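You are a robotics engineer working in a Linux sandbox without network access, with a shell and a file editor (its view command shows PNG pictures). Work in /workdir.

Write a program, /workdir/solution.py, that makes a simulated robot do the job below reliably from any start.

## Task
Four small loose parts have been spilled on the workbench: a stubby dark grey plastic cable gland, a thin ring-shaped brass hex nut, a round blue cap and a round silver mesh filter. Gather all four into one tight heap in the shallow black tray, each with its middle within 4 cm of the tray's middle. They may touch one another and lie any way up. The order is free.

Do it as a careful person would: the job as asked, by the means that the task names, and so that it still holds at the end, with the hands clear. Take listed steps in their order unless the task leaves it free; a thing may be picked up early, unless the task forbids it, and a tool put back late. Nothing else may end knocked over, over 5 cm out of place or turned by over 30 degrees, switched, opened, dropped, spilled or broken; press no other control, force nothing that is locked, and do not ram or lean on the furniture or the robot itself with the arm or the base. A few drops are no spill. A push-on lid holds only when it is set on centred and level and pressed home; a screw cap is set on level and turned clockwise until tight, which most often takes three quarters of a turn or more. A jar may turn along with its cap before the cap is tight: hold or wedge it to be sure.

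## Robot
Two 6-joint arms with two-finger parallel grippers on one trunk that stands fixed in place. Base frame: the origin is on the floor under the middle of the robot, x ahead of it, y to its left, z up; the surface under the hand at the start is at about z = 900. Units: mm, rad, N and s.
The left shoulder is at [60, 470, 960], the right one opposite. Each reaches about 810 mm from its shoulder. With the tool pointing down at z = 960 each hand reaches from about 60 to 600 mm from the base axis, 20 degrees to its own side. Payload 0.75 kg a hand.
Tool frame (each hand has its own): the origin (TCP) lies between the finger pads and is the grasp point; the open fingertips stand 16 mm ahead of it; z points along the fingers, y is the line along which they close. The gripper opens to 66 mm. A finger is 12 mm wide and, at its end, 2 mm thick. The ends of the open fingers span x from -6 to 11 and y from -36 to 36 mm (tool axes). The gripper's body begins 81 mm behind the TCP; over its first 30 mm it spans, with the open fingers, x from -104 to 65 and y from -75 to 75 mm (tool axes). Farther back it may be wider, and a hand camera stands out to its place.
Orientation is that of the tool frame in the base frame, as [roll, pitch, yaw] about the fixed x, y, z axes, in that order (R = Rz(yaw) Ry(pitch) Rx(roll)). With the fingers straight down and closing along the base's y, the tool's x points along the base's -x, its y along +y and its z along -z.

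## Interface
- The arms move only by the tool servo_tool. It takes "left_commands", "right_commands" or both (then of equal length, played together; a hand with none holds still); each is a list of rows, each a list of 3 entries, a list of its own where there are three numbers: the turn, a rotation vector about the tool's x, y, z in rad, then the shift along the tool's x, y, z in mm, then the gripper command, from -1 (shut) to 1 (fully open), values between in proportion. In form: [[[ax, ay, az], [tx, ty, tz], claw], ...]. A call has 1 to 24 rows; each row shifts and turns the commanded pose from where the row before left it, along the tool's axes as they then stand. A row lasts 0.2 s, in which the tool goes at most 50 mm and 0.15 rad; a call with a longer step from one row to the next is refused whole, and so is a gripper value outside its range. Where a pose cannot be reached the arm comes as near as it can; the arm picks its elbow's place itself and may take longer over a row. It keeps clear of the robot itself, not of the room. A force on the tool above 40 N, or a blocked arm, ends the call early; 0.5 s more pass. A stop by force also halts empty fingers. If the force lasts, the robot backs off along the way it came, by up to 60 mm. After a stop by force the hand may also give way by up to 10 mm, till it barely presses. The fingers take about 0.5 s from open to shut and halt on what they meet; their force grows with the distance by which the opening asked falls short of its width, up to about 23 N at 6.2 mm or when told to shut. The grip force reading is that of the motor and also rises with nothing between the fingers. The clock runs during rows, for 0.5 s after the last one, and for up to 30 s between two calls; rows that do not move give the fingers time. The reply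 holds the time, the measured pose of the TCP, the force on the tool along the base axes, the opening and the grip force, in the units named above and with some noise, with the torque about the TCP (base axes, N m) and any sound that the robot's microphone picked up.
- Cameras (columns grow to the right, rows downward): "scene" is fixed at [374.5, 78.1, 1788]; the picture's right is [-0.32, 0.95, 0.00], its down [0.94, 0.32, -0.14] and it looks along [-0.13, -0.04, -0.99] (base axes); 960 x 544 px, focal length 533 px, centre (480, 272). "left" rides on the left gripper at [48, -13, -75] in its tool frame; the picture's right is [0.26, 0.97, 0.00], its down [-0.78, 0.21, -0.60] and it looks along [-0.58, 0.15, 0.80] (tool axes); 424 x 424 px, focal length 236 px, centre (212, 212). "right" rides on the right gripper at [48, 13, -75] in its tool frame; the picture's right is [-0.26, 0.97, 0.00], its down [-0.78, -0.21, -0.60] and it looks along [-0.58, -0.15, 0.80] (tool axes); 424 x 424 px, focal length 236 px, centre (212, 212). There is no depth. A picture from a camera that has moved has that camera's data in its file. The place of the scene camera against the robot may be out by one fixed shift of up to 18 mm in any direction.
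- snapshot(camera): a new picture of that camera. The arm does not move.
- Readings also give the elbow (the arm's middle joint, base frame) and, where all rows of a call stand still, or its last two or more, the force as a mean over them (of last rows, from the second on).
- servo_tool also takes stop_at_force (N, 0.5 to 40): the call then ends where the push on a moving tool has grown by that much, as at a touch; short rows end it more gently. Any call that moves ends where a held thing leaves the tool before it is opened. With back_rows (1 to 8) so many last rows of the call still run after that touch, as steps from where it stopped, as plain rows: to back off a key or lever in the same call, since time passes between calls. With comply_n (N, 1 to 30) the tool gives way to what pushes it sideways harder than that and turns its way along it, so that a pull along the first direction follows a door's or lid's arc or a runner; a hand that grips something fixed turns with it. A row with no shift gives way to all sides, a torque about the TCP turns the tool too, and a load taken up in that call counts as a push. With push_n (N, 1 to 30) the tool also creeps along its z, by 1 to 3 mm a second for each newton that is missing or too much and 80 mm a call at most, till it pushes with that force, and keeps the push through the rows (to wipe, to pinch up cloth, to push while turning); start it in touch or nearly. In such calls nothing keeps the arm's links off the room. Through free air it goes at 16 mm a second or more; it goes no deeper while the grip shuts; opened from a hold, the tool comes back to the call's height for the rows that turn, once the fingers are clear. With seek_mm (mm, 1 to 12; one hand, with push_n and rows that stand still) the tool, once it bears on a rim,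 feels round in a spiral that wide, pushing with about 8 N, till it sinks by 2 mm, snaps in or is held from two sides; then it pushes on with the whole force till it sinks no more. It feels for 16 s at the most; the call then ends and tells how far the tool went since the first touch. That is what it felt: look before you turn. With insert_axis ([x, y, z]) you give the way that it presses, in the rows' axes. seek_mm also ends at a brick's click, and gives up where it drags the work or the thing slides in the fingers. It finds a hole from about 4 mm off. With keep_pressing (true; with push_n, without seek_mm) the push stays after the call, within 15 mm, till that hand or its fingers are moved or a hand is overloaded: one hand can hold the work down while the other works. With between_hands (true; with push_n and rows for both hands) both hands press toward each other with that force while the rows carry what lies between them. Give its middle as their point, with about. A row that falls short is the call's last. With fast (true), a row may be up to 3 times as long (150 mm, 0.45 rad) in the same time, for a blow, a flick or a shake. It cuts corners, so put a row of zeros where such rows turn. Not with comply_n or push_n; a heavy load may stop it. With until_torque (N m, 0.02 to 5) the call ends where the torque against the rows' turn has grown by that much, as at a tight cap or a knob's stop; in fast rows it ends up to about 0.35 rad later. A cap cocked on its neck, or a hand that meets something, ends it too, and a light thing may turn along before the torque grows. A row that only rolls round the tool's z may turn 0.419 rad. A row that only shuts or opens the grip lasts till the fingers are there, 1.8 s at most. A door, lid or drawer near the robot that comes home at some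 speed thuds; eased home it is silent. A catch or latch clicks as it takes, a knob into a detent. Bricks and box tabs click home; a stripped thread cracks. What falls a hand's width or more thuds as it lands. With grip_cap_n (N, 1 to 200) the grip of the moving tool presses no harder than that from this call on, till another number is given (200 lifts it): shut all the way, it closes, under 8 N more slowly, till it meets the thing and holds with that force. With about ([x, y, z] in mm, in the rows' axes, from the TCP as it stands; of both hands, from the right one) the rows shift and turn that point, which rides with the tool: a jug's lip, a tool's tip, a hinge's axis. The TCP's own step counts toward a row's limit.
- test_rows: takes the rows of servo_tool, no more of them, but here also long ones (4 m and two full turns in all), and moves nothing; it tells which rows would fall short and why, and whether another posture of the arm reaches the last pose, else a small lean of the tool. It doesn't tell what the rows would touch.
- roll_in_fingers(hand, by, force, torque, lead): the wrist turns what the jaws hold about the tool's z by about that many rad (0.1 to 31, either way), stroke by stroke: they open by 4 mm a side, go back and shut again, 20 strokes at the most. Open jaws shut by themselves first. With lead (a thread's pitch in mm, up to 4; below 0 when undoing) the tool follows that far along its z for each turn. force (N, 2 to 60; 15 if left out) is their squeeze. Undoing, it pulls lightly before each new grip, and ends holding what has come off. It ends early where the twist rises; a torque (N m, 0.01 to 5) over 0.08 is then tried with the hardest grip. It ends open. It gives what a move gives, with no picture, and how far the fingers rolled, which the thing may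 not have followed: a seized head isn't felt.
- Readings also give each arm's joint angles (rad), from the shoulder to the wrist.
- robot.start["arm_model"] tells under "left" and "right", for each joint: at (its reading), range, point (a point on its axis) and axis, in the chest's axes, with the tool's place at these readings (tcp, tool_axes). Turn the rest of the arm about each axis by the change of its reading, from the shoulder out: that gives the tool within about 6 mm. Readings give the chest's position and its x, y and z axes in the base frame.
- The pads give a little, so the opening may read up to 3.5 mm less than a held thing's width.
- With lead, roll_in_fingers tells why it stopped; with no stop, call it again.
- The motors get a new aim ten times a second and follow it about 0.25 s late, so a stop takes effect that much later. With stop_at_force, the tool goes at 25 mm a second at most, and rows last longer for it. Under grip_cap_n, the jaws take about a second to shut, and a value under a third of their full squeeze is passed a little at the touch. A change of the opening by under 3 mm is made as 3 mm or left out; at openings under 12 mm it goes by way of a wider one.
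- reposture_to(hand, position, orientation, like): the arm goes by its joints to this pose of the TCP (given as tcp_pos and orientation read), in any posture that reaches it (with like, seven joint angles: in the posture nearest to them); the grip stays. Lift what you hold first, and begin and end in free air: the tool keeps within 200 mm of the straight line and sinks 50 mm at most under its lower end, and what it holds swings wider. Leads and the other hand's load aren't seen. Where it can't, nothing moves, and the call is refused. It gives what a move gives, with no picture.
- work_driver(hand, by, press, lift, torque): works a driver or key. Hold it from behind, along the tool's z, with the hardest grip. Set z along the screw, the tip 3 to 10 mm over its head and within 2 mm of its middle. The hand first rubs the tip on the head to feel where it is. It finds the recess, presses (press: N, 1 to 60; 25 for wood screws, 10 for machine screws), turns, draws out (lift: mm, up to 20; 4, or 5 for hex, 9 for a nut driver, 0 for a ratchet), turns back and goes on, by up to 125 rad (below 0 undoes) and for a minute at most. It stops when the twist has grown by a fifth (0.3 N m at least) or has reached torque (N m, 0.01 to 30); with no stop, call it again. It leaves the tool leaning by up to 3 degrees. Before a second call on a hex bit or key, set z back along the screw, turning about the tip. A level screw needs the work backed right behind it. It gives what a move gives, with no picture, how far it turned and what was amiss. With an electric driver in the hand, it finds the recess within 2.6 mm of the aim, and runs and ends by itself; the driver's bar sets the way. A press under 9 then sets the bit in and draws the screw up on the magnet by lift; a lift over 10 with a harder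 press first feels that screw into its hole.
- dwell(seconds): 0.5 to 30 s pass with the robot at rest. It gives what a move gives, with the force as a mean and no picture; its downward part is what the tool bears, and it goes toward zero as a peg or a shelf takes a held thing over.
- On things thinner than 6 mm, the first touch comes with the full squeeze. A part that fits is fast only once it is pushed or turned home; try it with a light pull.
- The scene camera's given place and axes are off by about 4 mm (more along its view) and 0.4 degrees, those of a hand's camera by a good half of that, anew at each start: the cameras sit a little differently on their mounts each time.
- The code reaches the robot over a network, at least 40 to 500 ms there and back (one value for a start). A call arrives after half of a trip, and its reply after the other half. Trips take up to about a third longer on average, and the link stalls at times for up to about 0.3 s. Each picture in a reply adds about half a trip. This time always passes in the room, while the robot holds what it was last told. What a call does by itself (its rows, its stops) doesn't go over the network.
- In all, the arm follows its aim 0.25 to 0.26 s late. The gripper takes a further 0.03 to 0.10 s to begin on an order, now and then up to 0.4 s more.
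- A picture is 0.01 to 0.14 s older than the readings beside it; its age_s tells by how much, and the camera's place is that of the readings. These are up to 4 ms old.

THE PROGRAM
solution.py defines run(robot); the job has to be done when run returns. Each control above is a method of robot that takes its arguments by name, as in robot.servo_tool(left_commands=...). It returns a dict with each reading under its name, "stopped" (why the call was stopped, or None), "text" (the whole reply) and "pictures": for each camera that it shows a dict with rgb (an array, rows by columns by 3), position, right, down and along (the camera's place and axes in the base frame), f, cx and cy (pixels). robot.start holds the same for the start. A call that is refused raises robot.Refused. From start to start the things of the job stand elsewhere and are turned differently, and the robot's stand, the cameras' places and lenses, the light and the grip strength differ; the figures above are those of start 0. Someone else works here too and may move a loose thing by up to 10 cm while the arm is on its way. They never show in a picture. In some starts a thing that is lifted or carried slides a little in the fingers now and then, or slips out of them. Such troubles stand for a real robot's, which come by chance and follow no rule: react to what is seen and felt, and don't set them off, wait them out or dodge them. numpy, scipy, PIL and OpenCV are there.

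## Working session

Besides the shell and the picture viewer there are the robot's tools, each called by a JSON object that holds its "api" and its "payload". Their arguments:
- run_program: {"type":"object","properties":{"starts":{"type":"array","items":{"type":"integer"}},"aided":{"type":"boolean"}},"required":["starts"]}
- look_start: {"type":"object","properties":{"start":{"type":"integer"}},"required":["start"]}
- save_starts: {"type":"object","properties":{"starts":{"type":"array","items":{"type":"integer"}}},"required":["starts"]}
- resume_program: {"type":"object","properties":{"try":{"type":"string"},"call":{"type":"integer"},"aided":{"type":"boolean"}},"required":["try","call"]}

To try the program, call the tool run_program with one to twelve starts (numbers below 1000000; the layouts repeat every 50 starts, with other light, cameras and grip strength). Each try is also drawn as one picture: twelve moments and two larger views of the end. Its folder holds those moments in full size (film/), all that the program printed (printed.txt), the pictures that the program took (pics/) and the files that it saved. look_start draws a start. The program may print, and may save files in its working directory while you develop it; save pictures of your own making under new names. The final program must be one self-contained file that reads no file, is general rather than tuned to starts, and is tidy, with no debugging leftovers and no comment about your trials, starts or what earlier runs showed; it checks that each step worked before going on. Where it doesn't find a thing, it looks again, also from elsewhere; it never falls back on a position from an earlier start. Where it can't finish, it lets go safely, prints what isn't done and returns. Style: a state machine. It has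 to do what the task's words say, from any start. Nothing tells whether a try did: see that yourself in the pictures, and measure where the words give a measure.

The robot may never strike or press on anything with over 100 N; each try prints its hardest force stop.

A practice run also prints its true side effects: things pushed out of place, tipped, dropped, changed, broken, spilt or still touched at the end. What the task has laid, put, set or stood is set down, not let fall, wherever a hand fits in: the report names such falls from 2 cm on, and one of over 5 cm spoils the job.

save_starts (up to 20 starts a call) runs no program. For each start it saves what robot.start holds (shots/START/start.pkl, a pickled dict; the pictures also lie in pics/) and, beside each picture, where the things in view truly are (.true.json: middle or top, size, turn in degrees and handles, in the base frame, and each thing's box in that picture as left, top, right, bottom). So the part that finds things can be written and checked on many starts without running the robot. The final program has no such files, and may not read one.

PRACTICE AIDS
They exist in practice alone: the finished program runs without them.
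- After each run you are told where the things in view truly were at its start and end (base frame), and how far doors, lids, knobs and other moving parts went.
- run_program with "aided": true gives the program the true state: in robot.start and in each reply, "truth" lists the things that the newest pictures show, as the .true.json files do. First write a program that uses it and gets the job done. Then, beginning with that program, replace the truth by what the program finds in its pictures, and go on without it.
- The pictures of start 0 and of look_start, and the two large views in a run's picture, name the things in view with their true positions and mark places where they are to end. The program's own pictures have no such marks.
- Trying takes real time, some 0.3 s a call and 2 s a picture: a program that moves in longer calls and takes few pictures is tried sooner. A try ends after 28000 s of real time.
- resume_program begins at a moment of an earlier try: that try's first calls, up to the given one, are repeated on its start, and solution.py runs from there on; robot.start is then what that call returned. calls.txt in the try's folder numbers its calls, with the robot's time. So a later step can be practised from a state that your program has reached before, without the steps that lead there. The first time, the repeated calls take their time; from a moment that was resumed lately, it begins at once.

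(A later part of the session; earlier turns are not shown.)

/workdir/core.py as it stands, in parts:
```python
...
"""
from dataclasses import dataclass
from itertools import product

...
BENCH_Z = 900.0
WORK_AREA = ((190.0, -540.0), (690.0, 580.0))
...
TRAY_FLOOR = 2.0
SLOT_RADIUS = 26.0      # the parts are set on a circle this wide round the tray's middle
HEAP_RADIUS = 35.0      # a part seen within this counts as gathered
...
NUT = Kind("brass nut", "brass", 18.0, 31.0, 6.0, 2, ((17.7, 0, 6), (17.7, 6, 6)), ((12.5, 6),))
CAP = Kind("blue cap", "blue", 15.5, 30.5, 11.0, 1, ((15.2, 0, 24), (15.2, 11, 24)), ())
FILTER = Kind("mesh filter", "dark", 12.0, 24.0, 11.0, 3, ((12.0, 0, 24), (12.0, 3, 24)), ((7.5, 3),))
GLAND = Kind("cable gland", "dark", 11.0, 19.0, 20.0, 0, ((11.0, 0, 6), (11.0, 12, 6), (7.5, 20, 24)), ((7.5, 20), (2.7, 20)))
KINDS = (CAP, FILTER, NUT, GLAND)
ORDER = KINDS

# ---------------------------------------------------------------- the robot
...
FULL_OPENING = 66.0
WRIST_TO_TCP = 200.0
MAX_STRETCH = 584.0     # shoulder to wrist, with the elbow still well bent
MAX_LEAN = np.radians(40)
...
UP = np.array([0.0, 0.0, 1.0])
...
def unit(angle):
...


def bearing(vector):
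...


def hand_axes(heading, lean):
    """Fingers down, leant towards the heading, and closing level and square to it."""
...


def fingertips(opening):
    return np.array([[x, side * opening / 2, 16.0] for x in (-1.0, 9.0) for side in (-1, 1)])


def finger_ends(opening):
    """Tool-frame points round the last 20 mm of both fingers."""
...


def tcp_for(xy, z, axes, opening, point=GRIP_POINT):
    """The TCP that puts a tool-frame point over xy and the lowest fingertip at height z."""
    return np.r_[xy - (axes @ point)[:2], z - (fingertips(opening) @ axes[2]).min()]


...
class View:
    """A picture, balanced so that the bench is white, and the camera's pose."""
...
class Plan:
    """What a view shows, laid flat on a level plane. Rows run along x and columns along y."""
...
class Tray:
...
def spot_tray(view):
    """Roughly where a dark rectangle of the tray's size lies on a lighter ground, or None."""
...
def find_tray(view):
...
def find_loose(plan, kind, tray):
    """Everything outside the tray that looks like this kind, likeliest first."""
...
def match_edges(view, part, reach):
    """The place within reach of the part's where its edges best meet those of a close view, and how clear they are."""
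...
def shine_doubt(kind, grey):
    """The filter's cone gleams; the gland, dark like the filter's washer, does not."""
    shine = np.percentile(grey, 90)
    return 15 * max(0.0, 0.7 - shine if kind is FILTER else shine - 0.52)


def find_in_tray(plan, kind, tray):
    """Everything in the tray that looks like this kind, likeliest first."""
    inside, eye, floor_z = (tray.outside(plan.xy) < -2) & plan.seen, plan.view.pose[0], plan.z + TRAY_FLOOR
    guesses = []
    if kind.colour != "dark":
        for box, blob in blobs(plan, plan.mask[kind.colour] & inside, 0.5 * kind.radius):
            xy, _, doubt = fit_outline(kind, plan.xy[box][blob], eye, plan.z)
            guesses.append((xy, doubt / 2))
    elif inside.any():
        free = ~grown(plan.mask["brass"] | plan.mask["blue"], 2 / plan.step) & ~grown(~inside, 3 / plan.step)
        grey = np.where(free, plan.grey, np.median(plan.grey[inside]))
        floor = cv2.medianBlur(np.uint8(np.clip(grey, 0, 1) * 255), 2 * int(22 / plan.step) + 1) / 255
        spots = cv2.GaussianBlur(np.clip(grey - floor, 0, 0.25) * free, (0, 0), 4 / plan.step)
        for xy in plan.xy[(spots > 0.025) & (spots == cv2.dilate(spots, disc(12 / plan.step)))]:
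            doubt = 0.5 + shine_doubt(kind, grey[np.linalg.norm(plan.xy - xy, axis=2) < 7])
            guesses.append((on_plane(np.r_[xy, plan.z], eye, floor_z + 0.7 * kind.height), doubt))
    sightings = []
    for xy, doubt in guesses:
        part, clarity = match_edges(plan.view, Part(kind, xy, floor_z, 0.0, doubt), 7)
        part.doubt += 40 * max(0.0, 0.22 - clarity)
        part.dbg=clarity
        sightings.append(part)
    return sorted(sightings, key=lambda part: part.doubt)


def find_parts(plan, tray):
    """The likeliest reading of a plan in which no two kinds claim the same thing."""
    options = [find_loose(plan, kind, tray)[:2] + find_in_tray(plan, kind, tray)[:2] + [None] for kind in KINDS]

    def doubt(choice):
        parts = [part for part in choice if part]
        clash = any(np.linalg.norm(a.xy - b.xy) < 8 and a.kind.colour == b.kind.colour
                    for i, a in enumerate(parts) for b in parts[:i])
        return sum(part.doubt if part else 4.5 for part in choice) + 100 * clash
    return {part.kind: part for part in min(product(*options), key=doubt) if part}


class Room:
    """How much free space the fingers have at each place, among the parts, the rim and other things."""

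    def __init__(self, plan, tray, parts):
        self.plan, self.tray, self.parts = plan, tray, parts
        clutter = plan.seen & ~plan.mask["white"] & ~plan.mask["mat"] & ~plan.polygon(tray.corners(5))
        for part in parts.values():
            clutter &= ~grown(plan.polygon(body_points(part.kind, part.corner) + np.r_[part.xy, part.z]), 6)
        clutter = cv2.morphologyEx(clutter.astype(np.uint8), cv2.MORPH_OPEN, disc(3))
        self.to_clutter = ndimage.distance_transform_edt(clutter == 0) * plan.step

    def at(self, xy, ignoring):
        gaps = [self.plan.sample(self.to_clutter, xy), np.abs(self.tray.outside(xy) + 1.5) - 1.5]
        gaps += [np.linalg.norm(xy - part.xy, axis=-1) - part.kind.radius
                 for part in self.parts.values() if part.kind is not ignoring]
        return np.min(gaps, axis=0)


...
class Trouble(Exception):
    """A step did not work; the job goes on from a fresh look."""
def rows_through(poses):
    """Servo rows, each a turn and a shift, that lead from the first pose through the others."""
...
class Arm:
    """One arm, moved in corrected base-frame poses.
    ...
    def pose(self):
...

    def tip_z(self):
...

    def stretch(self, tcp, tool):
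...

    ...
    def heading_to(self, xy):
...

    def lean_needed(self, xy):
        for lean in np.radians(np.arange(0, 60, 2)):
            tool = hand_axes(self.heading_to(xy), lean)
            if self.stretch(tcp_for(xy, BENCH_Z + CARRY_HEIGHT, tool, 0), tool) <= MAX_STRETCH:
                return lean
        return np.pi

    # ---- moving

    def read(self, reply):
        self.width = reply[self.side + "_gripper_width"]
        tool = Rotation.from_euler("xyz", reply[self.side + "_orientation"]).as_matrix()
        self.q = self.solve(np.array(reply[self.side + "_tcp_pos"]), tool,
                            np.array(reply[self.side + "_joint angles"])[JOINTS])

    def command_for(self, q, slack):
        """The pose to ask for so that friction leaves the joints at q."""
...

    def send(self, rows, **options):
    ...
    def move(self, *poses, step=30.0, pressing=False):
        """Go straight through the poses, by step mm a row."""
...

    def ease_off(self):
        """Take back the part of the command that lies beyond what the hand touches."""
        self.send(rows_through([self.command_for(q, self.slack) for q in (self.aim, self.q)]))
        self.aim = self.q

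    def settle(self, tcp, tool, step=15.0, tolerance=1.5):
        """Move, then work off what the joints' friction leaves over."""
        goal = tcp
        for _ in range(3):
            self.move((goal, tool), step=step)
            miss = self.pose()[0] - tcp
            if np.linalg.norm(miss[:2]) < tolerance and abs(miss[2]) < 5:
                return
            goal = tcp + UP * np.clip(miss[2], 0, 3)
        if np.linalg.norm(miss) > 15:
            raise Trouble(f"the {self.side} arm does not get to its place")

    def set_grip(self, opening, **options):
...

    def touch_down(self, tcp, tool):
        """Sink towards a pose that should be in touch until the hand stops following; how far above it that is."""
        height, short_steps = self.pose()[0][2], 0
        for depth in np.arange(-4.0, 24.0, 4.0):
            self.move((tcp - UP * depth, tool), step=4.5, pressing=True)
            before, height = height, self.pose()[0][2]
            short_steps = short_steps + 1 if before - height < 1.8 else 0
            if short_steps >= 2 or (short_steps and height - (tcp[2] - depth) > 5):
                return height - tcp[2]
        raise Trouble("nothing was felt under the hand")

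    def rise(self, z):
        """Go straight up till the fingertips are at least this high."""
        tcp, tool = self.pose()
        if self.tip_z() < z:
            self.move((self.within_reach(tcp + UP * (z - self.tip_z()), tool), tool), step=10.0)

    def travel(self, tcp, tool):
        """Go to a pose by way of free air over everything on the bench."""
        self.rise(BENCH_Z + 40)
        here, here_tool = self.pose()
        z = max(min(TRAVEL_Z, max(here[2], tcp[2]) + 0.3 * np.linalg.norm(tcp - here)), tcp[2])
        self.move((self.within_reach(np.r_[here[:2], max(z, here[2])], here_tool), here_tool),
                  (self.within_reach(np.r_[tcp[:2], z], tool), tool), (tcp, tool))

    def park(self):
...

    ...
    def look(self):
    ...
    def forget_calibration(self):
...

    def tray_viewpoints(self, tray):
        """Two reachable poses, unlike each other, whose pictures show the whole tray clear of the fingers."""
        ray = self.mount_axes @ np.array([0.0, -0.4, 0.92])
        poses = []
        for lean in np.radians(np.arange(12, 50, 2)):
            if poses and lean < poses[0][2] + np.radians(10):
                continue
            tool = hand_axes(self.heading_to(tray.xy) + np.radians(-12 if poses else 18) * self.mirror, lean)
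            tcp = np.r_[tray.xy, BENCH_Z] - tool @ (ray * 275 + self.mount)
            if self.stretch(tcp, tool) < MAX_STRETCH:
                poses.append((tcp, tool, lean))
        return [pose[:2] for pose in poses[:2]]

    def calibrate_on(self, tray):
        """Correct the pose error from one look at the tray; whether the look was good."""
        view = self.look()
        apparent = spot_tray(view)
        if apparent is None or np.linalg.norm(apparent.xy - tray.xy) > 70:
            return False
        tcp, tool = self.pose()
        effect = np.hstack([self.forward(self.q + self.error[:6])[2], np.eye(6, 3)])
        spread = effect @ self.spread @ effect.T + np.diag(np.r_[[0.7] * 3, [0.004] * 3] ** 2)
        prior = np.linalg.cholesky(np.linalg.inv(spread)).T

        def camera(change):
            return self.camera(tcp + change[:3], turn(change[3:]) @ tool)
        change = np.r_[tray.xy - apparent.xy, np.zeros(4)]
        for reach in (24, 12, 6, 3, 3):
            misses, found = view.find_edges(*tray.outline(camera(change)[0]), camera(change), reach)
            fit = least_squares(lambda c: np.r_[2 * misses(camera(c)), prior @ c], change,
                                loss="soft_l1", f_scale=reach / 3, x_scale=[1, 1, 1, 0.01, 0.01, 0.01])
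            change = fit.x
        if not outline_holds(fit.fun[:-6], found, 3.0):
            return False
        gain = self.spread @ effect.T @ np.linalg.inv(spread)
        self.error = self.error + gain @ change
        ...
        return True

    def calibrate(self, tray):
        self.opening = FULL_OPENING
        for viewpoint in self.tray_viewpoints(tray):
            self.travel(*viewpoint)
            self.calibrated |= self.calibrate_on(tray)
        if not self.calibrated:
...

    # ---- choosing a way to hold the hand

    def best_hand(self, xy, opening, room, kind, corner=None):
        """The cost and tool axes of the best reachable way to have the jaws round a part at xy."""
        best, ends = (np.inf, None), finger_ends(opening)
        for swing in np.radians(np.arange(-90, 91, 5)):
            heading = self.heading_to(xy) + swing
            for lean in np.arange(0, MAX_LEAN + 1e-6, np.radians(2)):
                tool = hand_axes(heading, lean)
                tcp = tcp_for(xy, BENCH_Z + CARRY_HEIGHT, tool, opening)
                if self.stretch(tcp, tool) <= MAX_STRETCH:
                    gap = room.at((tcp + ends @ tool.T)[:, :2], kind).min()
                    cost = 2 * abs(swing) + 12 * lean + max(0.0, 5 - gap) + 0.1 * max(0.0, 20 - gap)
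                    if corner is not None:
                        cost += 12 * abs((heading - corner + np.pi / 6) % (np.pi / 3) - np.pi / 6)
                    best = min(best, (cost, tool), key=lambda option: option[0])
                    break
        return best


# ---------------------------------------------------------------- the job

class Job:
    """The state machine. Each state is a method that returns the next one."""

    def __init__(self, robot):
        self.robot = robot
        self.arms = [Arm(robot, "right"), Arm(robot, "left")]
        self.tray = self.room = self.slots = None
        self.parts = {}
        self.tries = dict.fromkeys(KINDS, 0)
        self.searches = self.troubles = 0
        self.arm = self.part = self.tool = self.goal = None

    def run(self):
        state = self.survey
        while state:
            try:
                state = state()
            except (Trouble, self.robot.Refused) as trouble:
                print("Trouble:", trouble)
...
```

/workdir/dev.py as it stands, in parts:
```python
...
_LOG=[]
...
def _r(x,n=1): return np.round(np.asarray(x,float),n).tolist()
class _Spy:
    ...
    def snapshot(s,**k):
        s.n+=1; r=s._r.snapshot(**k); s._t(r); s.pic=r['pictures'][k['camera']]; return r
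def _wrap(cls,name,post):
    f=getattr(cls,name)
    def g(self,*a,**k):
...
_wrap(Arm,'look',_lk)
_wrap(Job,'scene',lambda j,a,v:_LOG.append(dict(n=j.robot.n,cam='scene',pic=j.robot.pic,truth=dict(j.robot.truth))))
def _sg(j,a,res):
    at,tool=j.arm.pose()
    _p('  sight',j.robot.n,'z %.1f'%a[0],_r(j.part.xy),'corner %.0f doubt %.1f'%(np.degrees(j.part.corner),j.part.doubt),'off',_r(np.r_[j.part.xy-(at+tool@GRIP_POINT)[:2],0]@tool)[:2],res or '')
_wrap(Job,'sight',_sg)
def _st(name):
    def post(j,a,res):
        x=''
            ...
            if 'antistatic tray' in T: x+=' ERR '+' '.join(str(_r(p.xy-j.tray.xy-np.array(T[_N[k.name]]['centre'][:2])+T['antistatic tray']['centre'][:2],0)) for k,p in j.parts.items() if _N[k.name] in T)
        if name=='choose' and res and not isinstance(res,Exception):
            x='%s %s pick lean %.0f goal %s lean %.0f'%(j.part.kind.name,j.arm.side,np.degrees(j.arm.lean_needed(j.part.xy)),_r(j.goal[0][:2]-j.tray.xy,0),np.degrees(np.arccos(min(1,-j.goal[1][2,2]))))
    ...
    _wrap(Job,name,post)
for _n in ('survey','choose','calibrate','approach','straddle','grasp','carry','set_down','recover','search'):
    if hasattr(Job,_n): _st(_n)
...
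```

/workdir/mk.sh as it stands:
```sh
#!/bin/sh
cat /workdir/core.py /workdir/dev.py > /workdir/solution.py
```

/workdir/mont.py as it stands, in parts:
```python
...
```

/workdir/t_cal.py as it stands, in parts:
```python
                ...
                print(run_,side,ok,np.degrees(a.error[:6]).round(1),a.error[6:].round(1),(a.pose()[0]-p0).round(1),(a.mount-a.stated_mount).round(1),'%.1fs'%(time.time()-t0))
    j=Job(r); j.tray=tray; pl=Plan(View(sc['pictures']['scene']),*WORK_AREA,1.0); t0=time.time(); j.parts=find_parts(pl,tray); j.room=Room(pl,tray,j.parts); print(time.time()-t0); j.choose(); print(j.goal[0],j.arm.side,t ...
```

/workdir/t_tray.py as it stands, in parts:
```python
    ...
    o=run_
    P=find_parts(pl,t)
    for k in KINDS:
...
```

```bash
cd /workdir; grep -E '   mv (9[89]|10[0-2]|10[5-9]|14[6-9]) ' runs/007_start4/dev.txt | cut -c1-150; grep -B7 'touch 5.9' runs/007_*/dev.txt | cut -c22-170;  grep -B7 'touch 0.7' runs/007_*/dev.txt | cut -c22-170; python - <<'EOF'
import re,glob,numpy as np
# free steps while sinking
st=[]
for f in sorted(glob.glob('/workdir/runs/007*/dev.txt')):
    L=open(f).read().splitlines()
    for i,l in enumerate(L):
        if l.startswith('  touch'):
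            end=float(l.split()[-1]); tips=[]; j=i-1
            while L[j].startswith('   mv') and len(tips)<6:
                tips.append(float(L[j].split('tip ')[1].split()[0])); j-=1
            st.append(np.round(np.array(tips[::-1])-end,1).tolist())
for s in st[::3]: print(s)
EOF
```

```text
   mv 98 l goal [307.8, 354.0, 927.0] miss [0.1, 0.7, 1.3] rot [-0.0, -0.1, 0.0] tip 912.3 w 35.0 F [-0.2, -1.5, 5.8] 
   mv 99 l goal [307.8, 354.0, 920.0] miss [-0.2, 0.9, -0.3] rot [-0.0, -0.1, 0.2] tip 903.6 w 35.0 F [0.6, 0.8, 6.7] 
   mv 100 l goal [307.8, 354.0, 916.0] miss [-0.3, 1.0, 2.2] rot [-0.0, -0.1, 0.2] tip 902.1 w 35.0 F [-0.8, -0.1, 17.3] 
   mv 101 l goal [307.8, 354.0, 912.0] miss [0.1, 1.2, 6.0] rot [0.0, -0.3, 0.4] tip 901.9 w 34.6 F [-3.4, 0.3, 32.1] 
   mv 105 l goal [304.5, 356.9, 946.0] miss [-0.5, 0.5, -1.7] rot [0.2, 0.0, 0.3] tip 928.2 w 35.0 F [11.6, -6.0, -2.3] 
   mv 106 l goal [304.5, 356.9, 927.0] miss [0.4, 0.1, 3.6] rot [-0.4, -0.2, -0.2] tip 914.5 w 35.0 F [-0.1, -1.4, 6.2] 
   mv 107 l goal [304.5, 356.9, 920.0] miss [-1.1, 0.2, -0.8] rot [0.0, -0.1, -0.1] tip 903.1 w 35.0 F [-0.1, 2.5, 4.5] 
   mv 108 l goal [304.5, 356.9, 916.0] miss [-0.5, 0.1, 2.4] rot [0.1, -0.3, -0.1] tip 902.3 w 35.0 F [-1.5, -1.0, 18.4] 
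   mv 109 l goal [304.5, 356.9, 912.0] miss [-0.3, 0.2, 6.3] rot [0.1, -0.6, 0.0] tip 902.1 w 34.6 F [-1.0, 1.3, 32.4] 
   mv 146 l goal [308.0, 354.3, 927.0] miss [1.5, -0.3, 0.2] rot [0.2, 0.2, -0.1] tip 911.2 w 35.0 F [0.4, 0.2, 7.0] 
   mv 147 l goal [308.0, 354.3, 920.0] miss [-0.4, -0.7, -0.4] rot [-0.2, -0.0, -0.0] tip 903.5 w 35.0 F [0.8, 0.8, 7.1] 
   mv 148 l goal [308.0, 354.3, 916.0] miss [-0.1, -0.6, 2.6] rot [-0.1, -0.1, 0.2] tip 902.6 w 35.0 F [-0.5, 1.3, 17.5] 
   mv 149 l goal [308.0, 354.3, 912.0] miss [0.2, -0.4, 6.4] rot [-0.1, -0.4, 0.3] tip 902.3 w 34.6 F [-1.2, 1.4, 33.6] 
txt-   mv 22 l goal [434.5, 146.5, 950.0] miss [-0.5, -1.1, 9.2] rot [-1.0, -0.4, 0.0] tip 942.9 w 29.6 F [14.6, -16.1, -0.2] 
txt-   mv 23 l goal [434.5, 146.5, 953.0] miss [0.8, -0.3, 2.3] rot [-0.1, -0.2, -0.0] tip 939.2 w 29.6 F [-13.7, 13.7, -3.4] 
txt-   mv 24 l goal [434.5, 146.5, 953.0] miss [-0.1, 0.8, -1.4] rot [0.3, 0.2, 0.0] tip 935.6 w 29.6 F [2.7, -1.6, 5.9] 
txt-CARRY 24 t45  
txt-   mv 25 l goal [434.5, 146.5, 930.0] miss [-0.8, 0.3, 1.1] rot [-0.2, 0.1, 0.2] tip 915.0 w 29.6 F [3.6, -2.7, 6.6] 
txt-   mv 26 l goal [434.5, 146.5, 922.0] miss [-0.4, 0.4, 2.8] rot [0.1, -0.2, 0.0] tip 908.7 w 29.6 F [-4.2, 5.1, 7.6] 
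txt-   mv 27 l goal [434.5, 146.5, 918.0] miss [0.4, 0.0, 5.9] rot [0.1, -0.3, -0.1] tip 907.8 w 29.8 F [-5.3, 3.8, 9.4] 
txt:  touch 5.9 tip 907.8
txt-  sight 92 z 900.0 [339.5, 297.3] corner 24 doubt 0.7 off [-1.2, 0.3] 
txt-APPROACH 92 t160  
txt-   mv 93 l goal [342.5, 294.6, 927.0] miss [1.1, 1.2, -0.6] rot [-0.0, -0.2, -0.1] tip 910.3 w 34.7 F [0.7, -2.6, 6.6] 
txt-   mv 94 l goal [342.5, 294.6, 920.0] miss [-0.2, -1.5, 0.1] rot [-0.0, -0.1, -0.1] tip 904.0 w 34.7 F [2.1, -1.2, 6.8] 
txt-   mv 95 l goal [342.5, 294.6, 916.0] miss [-0.3, -1.2, 0.8] rot [-0.0, -0.1, -0.1] tip 900.7 w 34.6 F [-1.1, 3.0, 10.3] 
txt-   mv 96 l goal [342.5, 294.6, 912.0] miss [-0.1, -1.3, 4.7] rot [-0.1, -0.2, -0.1] tip 900.6 w 34.5 F [0.0, 1.9, 22.8] 
txt-   mv 97 l goal [342.5, 294.6, 908.0] miss [-0.1, -1.1, 8.7] rot [-0.5, -0.5, -0.1] tip 900.5 w 34.6 F [-3.1, 2.0, 25.0] 
txt:  touch 0.7 tip 900.5
[5.3, 0.7, 0.3, 0.0]
[9.5, 1.6, 0.5, 0.0]
[9.8, 3.5, 0.2, 0.1, 0.0]
[10.6, 0.1, 0.1, 0.0]
[10.3, 8.6, 3.4, 0.1, 0.0]
[6.3, 4.6, 0.0, 0.0]
[7.1, 0.7, 0.1, 0.0]
[4.9, 2.0, 0.1, 0.0]
[9.2, 0.7, 0.0, 0.0]
[9.2, 3.0, 0.7, 0.0]
[10.8, 1.0, 0.1, 0.0]
[12.6, 0.4, 0.2, 0.0]
[13.0, 4.7, 0.2, 0.1, 0.0]
[10.9, 4.0, 2.4, 0.2, 0.0]
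[10.2, 0.1, 0.1, 0.0]
[28.1, 27.9, 11.6, 1.6, 0.1, 0.0]
[11.0, 7.4, 3.4, 0.1, 0.0]
[9.4, 1.9, 0.1, 0.0]
[9.1, 3.9, 0.4, 0.0]
[13.7, 5.2, 1.5, 0.1, 0.0]
[12.4, 4.6, 0.4, 0.0, 0.0]
[8.1, 2.5, 0.8, 0.0]
[5.0, 0.3, 0.0, 0.0]
[10.0, 1.7, 0.0, 0.0]
```

```bash
cd /workdir; cp core.py core_v1.py; python - <<'EOF'
s=open('core.py').read()
def rep(a,b,n=1):
    global s
    assert s.count(a)>=1,a
    s=s.replace(a,b)
rep("0.7 - shine if kind is FILTER else shine - 0.52","0.75 - shine if kind is FILTER else shine - 0.6")
rep("        part.dbg=clarity\n","")
rep("from dataclasses import dataclass\n","from contextlib import suppress\nfrom dataclasses import dataclass, replace\n")
rep("KINDS = (CAP, FILTER, NUT, GLAND)\nORDER = KINDS\n","KINDS = (CAP, FILTER, NUT, GLAND)      # in the order in which they are gathered, the tallest last\n")
i=s.index("MAX_STRETCH ="); j=s.index("UP = ")
s=s[:i]+'''MAX_STRETCH = 575.0     # shoulder to wrist, with the elbow still well bent
MAX_LEAN = np.radians(40)
FINGERTIP = 18.0        # tool z at which the fingers meet a surface
GRIP_POINT = np.array([4.0, 0.0, 13.0])     # tool frame; goes on the part's axis
GRIP_FORCE = 14.0
GRIP_MARGINS = (16.0, 9.0)      # by how much the jaws open wider than a part; less where there is no room
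RELEASE_MARGIN = 9.0
CARRY_HEIGHT = 36.0
TRAVEL_Z = 1090.0
MAX_TRIES = 8           # for each part
MAX_TROUBLES = 24
MAX_SEARCHES = 3
'''+s[j:]
rep("[x, side * opening / 2, 16.0]","[x, side * opening / 2, FINGERTIP]")
rep("def tcp_for(xy, z, axes, opening, point=GRIP_POINT):","def tcp_for(xy, z, axes, opening):")
rep('"""The TCP that puts a tool-frame point over xy and the lowest fingertip at height z."""','"""The TCP that puts the grip point over xy and the lowest fingertip at height z."""')
rep("xy - (axes @ point)[:2]","xy - (axes @ GRIP_POINT)[:2]")

i=s.index("def find_parts("); j=s.index("class Room")
s=s[:i]+'''def find_parts(plan, tray, decoys):
    """The likeliest reading of a plan in which no two kinds claim the same thing; and the places left unclaimed."""
    options = []
    for kind in KINDS:
        loose = [part for part in find_loose(plan, kind, tray)
                 if all(np.linalg.norm(part.xy - xy) > 6 for xy in decoys)]
        options.append(loose[:3] + find_in_tray(plan, kind, tray)[:2] + [None])

    def doubt(choice):
        found = [part for part in choice if part]
        clash = any(np.linalg.norm(a.xy - b.xy) < 8 and a.kind.colour == b.kind.colour
                    for a, b in combinations(found, 2))
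        return sum(part.doubt if part else 4.5 for part in choice) + 100 * clash
    parts = {part.kind: part for part in min(product(*options), key=doubt) if part}
    return parts, [other.xy for sightings in options for other in sightings[:-1]
                   if all(np.linalg.norm(other.xy - part.xy) > 30 for part in parts.values())]


'''+s[j:]
rep("from itertools import product","from itertools import combinations, product")

i=s.index("    def ease_off("); j=s.index("    def settle(")
s=s[:i]+'''    def ease_off(self):
        """Stop pressing on what the hand touches, without lifting it."""
        commands = [self.command_for(self.aim, self.slack), self.command_for(self.q, 0.0)]
        self.slack = np.zeros(6)
        self.send(rows_through(commands))
        self.aim = self.q

'''+s[j:]
i=s.index("    def touch_down("); j=s.index("    def rise(")
s=s[:i]+'''    def touch_down(self, tcp, tool, enough=-np.inf):
        """Sink towards a pose that should be in touch, till the hand stops following or is low enough.

        Returns how far above that pose it has come to rest.
        """
        stride = np.clip(np.linalg.norm((tcp - self.shoulder)[:2]) / 130, 2.5, 4.0)
        height, load, short_steps = self.pose()[0][2] - tcp[2], max(self.load, 6.0), 0
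        for goal in np.arange(min(height - stride, 5.0), -20.0, -stride):
            self.move((tcp + UP * goal, tool), step=4.5, pressing=True)
            before, height = height, self.pose()[0][2] - tcp[2]
            short_steps = short_steps + 1 if before - height < 0.45 * stride else 0
            pressing = height - goal > 5 or self.load > load + 9
            if height < enough or short_steps >= 2 or (short_steps and pressing):
                self.ease_off()
                return height
        raise Trouble("nothing was felt under the hand")

'''+s[j:]
rep('''        self.width = reply[self.side + "_gripper_width"]
''','''        self.width = reply[self.side + "_gripper_width"]
        self.load = reply[self.side + "_ft_force"][2]
''')
rep("self.rise(BENCH_Z + 40)\n        here","self.rise(BENCH_Z + 45)\n        here")
rep("""            self.rise(BENCH_Z + 40)
            self.opening = FULL_OPENING
""","""            self.rise(BENCH_Z + 45)
            self.opening = FULL_OPENING
""")
i=s.index("    def tray_viewpoints("); j=s.index("    def calibrate_on(")
s=s[:i]+'''    def viewpoints(self, xy):
        """Up to two reachable poses, unlike each other, from which the camera sees xy clear of the fingers."""
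        ray = self.mount_axes @ np.array([0.0, -0.4, 0.92])
        poses = []
        for lean in np.radians(np.arange(12, 56, 2)):
            if poses and lean < poses[0][2] + np.radians(10):
                continue
            tool = hand_axes(self.heading_to(xy) + np.radians(-12 if poses else 18) * self.mirror, lean)
            tcp = np.r_[xy, BENCH_Z] - tool @ (ray * 290 + self.mount)
            if self.stretch(tcp, tool) < MAX_STRETCH:
                poses.append((tcp, tool, lean))
        return [pose[:2] for pose in poses[:2]]

'''+s[j:]
rep("for viewpoint in self.tray_viewpoints(tray):","for viewpoint in self.viewpoints(tray.xy):")
rep("np.linalg.norm(apparent.xy - tray.xy) > 70","np.linalg.norm(apparent.xy - tray.xy) > 55")

i=s.index("    # ---- choosing a way to hold the hand")
s=s[:i]+'''    # ---- choosing a way to hold the hand

    def best_hand(self, xy, opening, room, kind, corner=None):
        """The cost and tool axes of the best reachable way to have the jaws round a part at xy."""
        options, ends = [(np.inf, None)], finger_ends(opening)
        for swing in np.radians(np.arange(-90, 91, 5)):
            heading = self.heading_to(xy) + swing
            lean = self.lean_needed(xy, heading)
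            if lean <= MAX_LEAN:
                tool = hand_axes(heading, lean)
                gap = room.at((tcp_for(xy, 0.0, tool, opening) + ends @ tool.T)[:, :2], kind).min()
                cost = 2 * abs(swing) + 12 * lean + 1.5 * max(0.0, 4 - gap) + 0.1 * max(0.0, 20 - gap)
                if corner is not None:
                    cost += 12 * abs((heading - corner + np.pi / 6) % (np.pi / 3) - np.pi / 6)
                options.append((cost, tool))
        return min(options, key=lambda option: option[0])


# ---------------------------------------------------------------- the job

class Job:
    """The state machine. Each state is a method that returns the next one, or None at the end.

    survey -> choose -> (calibrate) -> approach -> straddle -> grasp -> carry -> set_down -> survey
    choose -> search, when a part is not seen;  choose -> finish;  any trouble -> recover -> survey
    """

    def __init__(self, robot):
        self.robot = robot
        self.arms = [Arm(robot, "right"), Arm(robot, "left")]
        self.tray = self.room = None
        self.parts, self.decoys = {}, None
        self.tries = dict.fromkeys(KINDS, 0)
        self.failures = dict.fromkeys(product(KINDS, self.arms), 0)
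        self.searches = self.troubles = 0
        self.arm = self.part = self.grip = self.goal = None
        self.felt = 0.0     # how much higher than expected the hand met the surface

    def run(self):
        state = self.survey
        while state:
            try:
                state = state()
            except (Trouble, self.robot.Refused) as trouble:
                print("Trouble:", trouble)
                self.troubles += 1
                state = self.recover

    # ---- states

    def survey(self):
        """With the hands out of the way, see where everything is."""
        self.part = None
        for arm in self.arms:
            arm.park()
        for _ in range(2):
            view = View(self.robot.snapshot(camera="scene")["pictures"]["scene"])
            tray = find_tray(view)
            if tray:
                break
        self.tray = tray or spot_tray(view) or self.tray
        if self.tray is None:
            return self.search if self.searches < MAX_SEARCHES else self.finish
        plan = Plan(view, *WORK_AREA, 1.0)
        self.parts, unclaimed = find_parts(plan, self.tray, self.decoys or [])
        if self.decoys is None and sum(part.doubt < 3 for part in self.parts.values()) == len(KINDS):
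            self.decoys = unclaimed
        self.room = Room(plan, self.tray, self.parts)
        return self.choose

    def choose(self):
        """Take the next part, the arm for it and the place where it goes."""
        waiting = [part for kind, part in self.parts.items()
                   if not self.gathered(kind) and self.tries[kind] < MAX_TRIES]
        if not waiting:
            return self.search if len(self.parts) < len(KINDS) and self.searches < MAX_SEARCHES else self.finish
        part = self.part = min(waiting, key=lambda p: (self.tries[p.kind] // 2, KINDS.index(p.kind)))
        self.tries[part.kind] += 1
        slot = self.slot(part.kind)
        able = [arm for arm in self.arms if arm.lean_needed(part.xy) <= MAX_LEAN]
        if not able:
            self.tries[part.kind] = MAX_TRIES
            return self.choose
        self.arm = min(able, key=lambda arm: 2.5 * arm.lean_needed(part.xy) + arm.lean_needed(slot)
                       + (arm.lean_needed(slot) > MAX_LEAN) + 0.8 * self.failures[part.kind, arm])
        self.goal = self.heap_place(slot) if self.arm.lean_needed(slot) <= MAX_LEAN else self.relay_place()
        return self.approach if self.arm.calibrated else self.calibrate

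    def calibrate(self):
        self.arm.calibrate(self.tray)
        return self.approach

    def approach(self):
        """Hover over the part, look, and bring the open jaws down to just above it."""
        arm, spotted = self.arm, self.part
        tool, opening = self.best_grip(spotted.xy, None)
        arm.opening, self.felt = FULL_OPENING, 0.0
        arm.travel(tcp_for(spotted.xy, spotted.z, tool, opening) - 75 * tool[:, 2], tool)
        self.sight(18)
        self.grip, arm.opening = self.best_grip(spotted.xy, self.part.corner if spotted.kind.hexagonal else None)
        tcp = tcp_for(self.part.xy, spotted.z + 30, self.grip, arm.opening)
        arm.move((tcp - 25 * self.grip[:, 2], self.grip))
        arm.settle(tcp, self.grip)
        self.sight(7)
        return self.straddle

    def straddle(self):
        """Feel for the surface with a finger on each side of the part, and see that it lies between them."""
        arm, tool = self.arm, self.grip
        for _ in range(3):
            tcp = tcp_for(self.part.xy, self.part.z, tool, arm.opening)
            if np.linalg.norm((arm.pose()[0] - tcp)[:2]) > 2.5:
                arm.settle(tcp + UP * 30, tool, step=8.0)
            arm.settle(tcp + UP * 10, tool, step=8.0, tolerance=2.0)
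            self.felt = arm.touch_down(tcp, tool)
            if self.felt > 8:
                raise Trouble(f"a finger stands on something beside the {self.part.kind.name}")
            self.sight(9)
            at, axes = arm.pose()
            miss = np.r_[self.part.xy - (at + axes @ GRIP_POINT)[:2], 0.0] @ axes
            if abs(miss[0]) < 2.5 and abs(miss[1]) < 5:
                return self.grasp
            arm.rise(self.part.z + 30)
        raise Trouble(f"the jaws do not get round the {self.part.kind.name}")

    def grasp(self):
        self.arm.set_grip(0.0, grip_cap_n=GRIP_FORCE)
        self.check_hold()
        self.arm.rise(self.part.z + self.felt + CARRY_HEIGHT)
        self.check_hold()
        return self.carry

    def carry(self):
        place, tool = self.goal
        self.arm.settle(tcp_for(place[:2], BENCH_Z + self.felt + CARRY_HEIGHT, tool, self.arm.width), tool, step=20.0)
        self.check_hold()
        return self.set_down

    def set_down(self):
        arm, (place, tool) = self.arm, self.goal
        tcp = tcp_for(place[:2], place[2] + self.felt, tool, arm.width)
        arm.settle(tcp + UP * 12, tool, step=8.0, tolerance=2.0)
        arm.touch_down(tcp, tool, enough=1.0)
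        arm.set_grip(arm.width + RELEASE_MARGIN)
        return self.survey

    def search(self):
        """Look with the hand cameras for what the scene camera does not show."""
        self.searches += 1
        for arm in self.arms:
            if self.tray and not arm.calibrated:
                arm.calibrate(self.tray)
            places = [np.array([420.0, y * -arm.mirror]) for y in (60, 220, 380)]
            for xy in ([self.tray.xy] if self.tray else []) + places:
                for viewpoint in arm.viewpoints(xy):
                    arm.travel(*viewpoint)
                    view = arm.look()
                    if self.tray is None:
                        self.tray = spot_tray(view)
                        if self.tray:
                            return self.survey
                        continue
                    seen, _ = find_parts(Plan(view, xy - 170, xy + 170, 1.0), self.tray, self.decoys or [])
                    new = {kind: part for kind, part in seen.items() if kind not in self.parts and part.doubt < 3
                           and all(np.linalg.norm(part.xy - old.xy) > 10 for old in self.parts.values())}
                    if new:
                        self.parts.update(new)
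                        arm.park()
                        return self.choose
            arm.park()
        return self.survey

    def recover(self):
        """Let go safely, trust the arm's calibration no more, and start again from a fresh look."""
        if self.part:
            self.failures[self.part.kind, self.arm] += 1
        for arm in self.arms:
            if arm.opening == 0:
                with suppress(Trouble, self.robot.Refused):
                    if arm.width > 8:
                        tcp, tool = arm.pose()
                        arm.touch_down(tcp - UP * (arm.tip_z() - BENCH_Z), tool)
                with suppress(Trouble, self.robot.Refused):
                    arm.set_grip(arm.width + RELEASE_MARGIN)
            elif arm is self.arm:
                arm.calibrated = False
        return self.survey if self.troubles < MAX_TROUBLES else self.finish

    def finish(self):
        for arm in self.arms:
            with suppress(Trouble, self.robot.Refused):
                arm.park()
        left_over = [kind.name for kind in KINDS if not self.gathered(kind)]
        print("Not in the heap: " + ", ".join(left_over) if left_over else "All four parts are in the heap.")

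    # ---- checks

    def gathered(self, kind):
        return kind in self.parts and np.linalg.norm(self.parts[kind].xy - self.tray.xy) <= HEAP_RADIUS

    def sight(self, reach):
        """Find the part again with the hand camera, within reach of where it was last seen."""
        part = self.part
        seen, clarity = match_edges(self.arm.look(), replace(part, z=part.z + self.felt), reach)
        if clarity < 0.17 or np.abs(seen.xy - part.xy).max() > reach:
            raise Trouble(f"the {part.kind.name} is not where it was seen")
        self.part = replace(seen, z=part.z)

    def check_hold(self):
        if not 8 < self.arm.width < 2 * self.part.kind.radius + 5:
            raise Trouble(f"the {self.part.kind.name} is not in the jaws")

    # ---- plans

    def best_grip(self, xy, corner):
        """The tool axes and the opening with which to go round the part."""
        kind, options = self.part.kind, []
        for margin in GRIP_MARGINS:
            cost, tool = self.arm.best_hand(xy, kind.width + margin, self.room, kind, corner)
            options.append((cost - 0.4 * margin, tool, kind.width + margin))
        return min(options, key=lambda option: option[0])[1:]

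    def slot(self, kind):
        """The kind's own place in the heap, turned so that its arm can fill it with the jaws closing radially."""
        right, left = (arm.heading_to(self.tray.xy) for arm in self.arms)
        return self.tray.xy + SLOT_RADIUS * unit((right + left + np.pi / 2) / 2 + kind.quarter * np.pi / 2)

    def heap_place(self, slot):
        """The slot, or the best place in the heap that the other parts leave free; and the tool axes for it."""
        kind, options = self.part.kind, []
        ring = self.tray.xy + SLOT_RADIUS * unit(bearing(slot - self.tray.xy) + np.arange(24) * np.pi / 12)
        for xy in [*ring, self.tray.xy]:
            cost, tool = self.arm.best_hand(xy, kind.width + RELEASE_MARGIN, self.room, kind)
            cost += 3 * max(0.0, kind.radius + 2 - self.room.at(xy[None], kind)[0]) + 0.4 * np.linalg.norm(xy - slot)
            options.append((cost, np.r_[xy, BENCH_Z + TRAY_FLOOR], tool))
        return min(options, key=lambda option: option[0])[1:]

    def relay_place(self):
        """A free place on the bench that both arms reach; and the tool axes for it."""
        kind, plan = self.part.kind, self.room.plan
        xy = plan.xy[::8, ::8][plan.mask["white"][::8, ::8]]
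        far = np.max([np.linalg.norm(xy - arm.shoulder[:2], axis=1) for arm in self.arms], axis=0)
        xy = xy[np.argmin(far + 4 * np.maximum(0, 60 - self.room.at(xy, kind)))]
        tool = self.arm.best_hand(xy, kind.width + RELEASE_MARGIN, self.room, kind)[1]
        if tool is None:
            raise Trouble("there is no free place that both arms reach")
        return np.r_[xy, BENCH_Z], tool


def run(robot):
    Job(robot).run()
'''
i=s.index("    def lean_needed("); j=s.index("    # ---- moving")
s=s[:i]+'''    def lean_needed(self, xy, heading=None):
        """The least lean with which the hand works at xy."""
        leans = np.radians(np.arange(0, 60, 2))
        ahead = np.r_[unit(self.heading_to(xy) if heading is None else heading), 0.0]
        fingers = np.outer(np.sin(leans), ahead) - np.outer(np.cos(leans), UP)
        wrist = np.r_[xy, BENCH_Z + CARRY_HEIGHT] + GRIP_POINT[0] * ahead - (WRIST_TO_TCP + FINGERTIP) * fingers
        return min(leans[np.linalg.norm(wrist - self.shoulder, axis=1) <= MAX_STRETCH], default=np.pi / 2)

'''+s[j:]
rep('''    def calibrate(self, tray):
        self.opening = FULL_OPENING
''','''    def calibrate(self, tray):
        self.forget_calibration()
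        self.rise(BENCH_Z + 45)
        self.opening = FULL_OPENING
''')
open('core.py','w').write(s)

s=open('dev.py').read()
rep("_wrap(Job,'scene',lambda j,a,v:_LOG.append(dict(n=j.robot.n,cam='scene',pic=j.robot.pic,truth=dict(j.robot.truth))))\n","")
rep("s.pic=r['pictures'][k['camera']]; return r","s.pic=r['pictures'][k['camera']]\n        if k['camera']=='scene': _LOG.append(dict(n=s.n,cam='scene',pic=s.pic,truth=dict(s.truth)))\n        return r")
rep("""'z %.1f'%a[0],_r(j.part.xy),'corner %.0f doubt %.1f'%(np.degrees(j.part.corner),j.part.doubt)""","""'z %.1f'%(j.part.z+j.felt),_r(j.part.xy),'corner %.0f clarity %.2f'%(np.degrees(j.part.corner),_C[0])""")
rep("def _sg(","_C=[0]\n_me=match_edges\ndef match_edges(*a):\n    r=_me(*a); _C[0]=r[1]; return r\ndef _sg(")
rep("if name=='choose' and res and not isinstance(res,Exception):","if name=='choose' and getattr(res,'__name__','') in('approach','calibrate'):")
rep("'recover','search')","'recover','search','finish')")
open('dev.py','w').write(s)
EOF
sed -i 's/j.parts=find_parts(pl,tray)/j.parts=find_parts(pl,tray,[])[0]/' t_cal.py; sed -i 's/P=find_parts(pl,t)/P=find_parts(pl,t,[])[0]/' t_tray.py; python t_cal.py | grep -v start; ./mk.sh
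cat > t_plan.py <<'EOF'
import pickle,json
from core import *
N={'brass nut':'brass back nut','blue cap':'thread cap','mesh filter':'mesh filter','cable gland':'cable gland'}
for i in range(30):
    s=pickle.load(open(f'shots/{i}/start.pkl','rb'))
    T={x['name']:x for x in json.load(open(f'shots/{i}/pics/000_scene.true.json'))['things'] if 'centre' in x}
    class R: start=s; Refused=KeyError
    j=Job(R()); j.tray=Tray(np.array(T['antistatic tray']['centre'][:2]),np.radians(T['antistatic tray']['yaw']))
    o='%2d %s %s'%(i,j.tray.xy,[len(a.viewpoints(j.tray.xy)) for a in j.arms])
    for k in KINDS:
        if N[k.name] not in T: continue
        xy=np.array(T[N[k.name]]['centre'][:2]); slot=j.slot(k)
        able=[a for a in j.arms if a.lean_needed(xy)<=MAX_LEAN]
        a=min(able,key=lambda arm:2.5*arm.lean_needed(xy)+arm.lean_needed(slot)+(arm.lean_needed(slot)>MAX_LEAN))
        o+=' | %s %s %2.0f>%2.0f'%(k.name[-3:],a.side[0],np.degrees(a.lean_needed(xy)),np.degrees(a.lean_needed(slot)))
    print(o)
EOF
python t_plan.py
```

```text
0.6135499477386475
[408.86240589  15.85349776 902.        ] right 0.7775149345397949
0.5808708667755127
[337.6864165   44.07114285 902.        ] right 0.7452671527862549
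0.4746859073638916
[407.82373688  10.06792659 902.        ] right 0.5806310176849365
 0 [437.  72.] [2, 2] | cap l  0> 0 | ter r  8>32 | nut l  0> 4 | and l  0> 4
 1 [506.   9.] [2, 2] | cap l  6>20 | ter r  0>30 | nut l 10>28 | and l  0>28
 2 [433. -15.] [2, 2] | cap r  0>14 | ter r  0>14 | nut l  0>20 | and l  0>20
 3 [430.   0.] [2, 2] | cap r  0>18 | ter r  0>16 | nut l  0>18 | and l  0>16
 4 [357. 206.] [2, 2] | cap l 18> 0 | ter r  0>54 | nut l  0> 0 | and l  0> 0
 5 [477.  96.] [2, 2] | cap l 34> 0 | ter l 34>14 | nut l  0> 8 | and l  0> 6
 6 [471. -70.] [2, 2] | cap r  0>10 | ter r  0>10 | nut l  0>38 | and l  0>36
 7 [401.  13.] [2, 2] | cap r  0>16 | ter r  0>14 | nut l  2>10 | and l  0> 8
 8 [489. -17.] [2, 2] | cap r  0>24 | ter r  0>22 | nut l  0>30 | and l 10>30
 9 [444.  37.] [2, 2] | cap r  0>26 | ter r  0>26 | nut l  0>12 | and l  0>12
10 [427.  71.] [2, 2] | cap r  0>32 | ter r  0>30 | nut l  0> 4 | and l  0> 2
11 [445. 128.] [2, 2] | cap l 24> 0 | ter l 14> 2 | nut l  0> 0 | and l  0> 0
12 [365.  24.] [2, 2] | cap r  0>14 | ter r  0>10 | nut l  0> 4 | and l  0> 0
13 [450.  57.] [2, 2] | cap l  0> 2 | ter r  0>30 | nut l  0>10 | and l  0> 8
14 [356. -36.] [2, 2] | cap r  0> 0 | ter r  0> 0 | nut l  0>14 | and l  0>12
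15 [426.  84.] [2, 2] | cap r  0>34 | ter r  0>32 | nut l  0> 0 | and l  0> 0
16 [442.  45.] [2, 2] | cap r  0>28 | ter r  0>26 | nut l  0>10 | and l  0>10
17 [422.  27.] [2, 2] | cap r  0>22 | ter r  0>20 | nut l  0>10 | and l  0>10
18 [406.  77.] [2, 2] | cap r  0>30 | ter r  0>28 | nut l  0> 0 | and l  0> 0
19 [439. 137.] [2, 2] | cap l 30> 0 | ter l 26> 0 | nut l  0> 0 | and l  0> 0
20 [450.  28.] [2, 2] | cap r  0>26 | ter r  0>24 | nut l  0>16 | and l  0>14
21 [ 465. -101.] [2, 2] | cap r  0> 4 | ter r  0> 4 | nut r 28> 0 | and r 10>10
22 [453. -45.] [2, 2] | cap r  0>12 | ter r  0>12 | nut l  0>30 | and l  0>28
23 [493.  17.] [2, 2] | cap r  0>30 | ter r  0>30 | nut l  6>24 | and l  0>24
24 [430.  50.] [2, 2] | cap r  0>28 | ter r  0>26 | nut l  0> 8 | and l  0> 6
25 [520.  31.] [2, 2] | cap r  0>38 | ter r  0>38 | nut l 10>26 | and l  0>26
26 [340. 146.] [2, 2] | cap l  0> 0 | ter r  0>36 | nut l  0> 0 | and l  0> 0
27 [389. 156.] [2, 2] | cap l 28> 0 | ter r  0>44 | nut l  0> 0 | and l  0> 0
28 [480.   0.] [2, 2] | cap r  0>24 | ter r  0>24 | nut l  0>24 | and l  0>24
29 [464. -13.] [2, 2] | cap r  0>20 | ter r  0>20 | nut l  0>24 | and l  0>24
```

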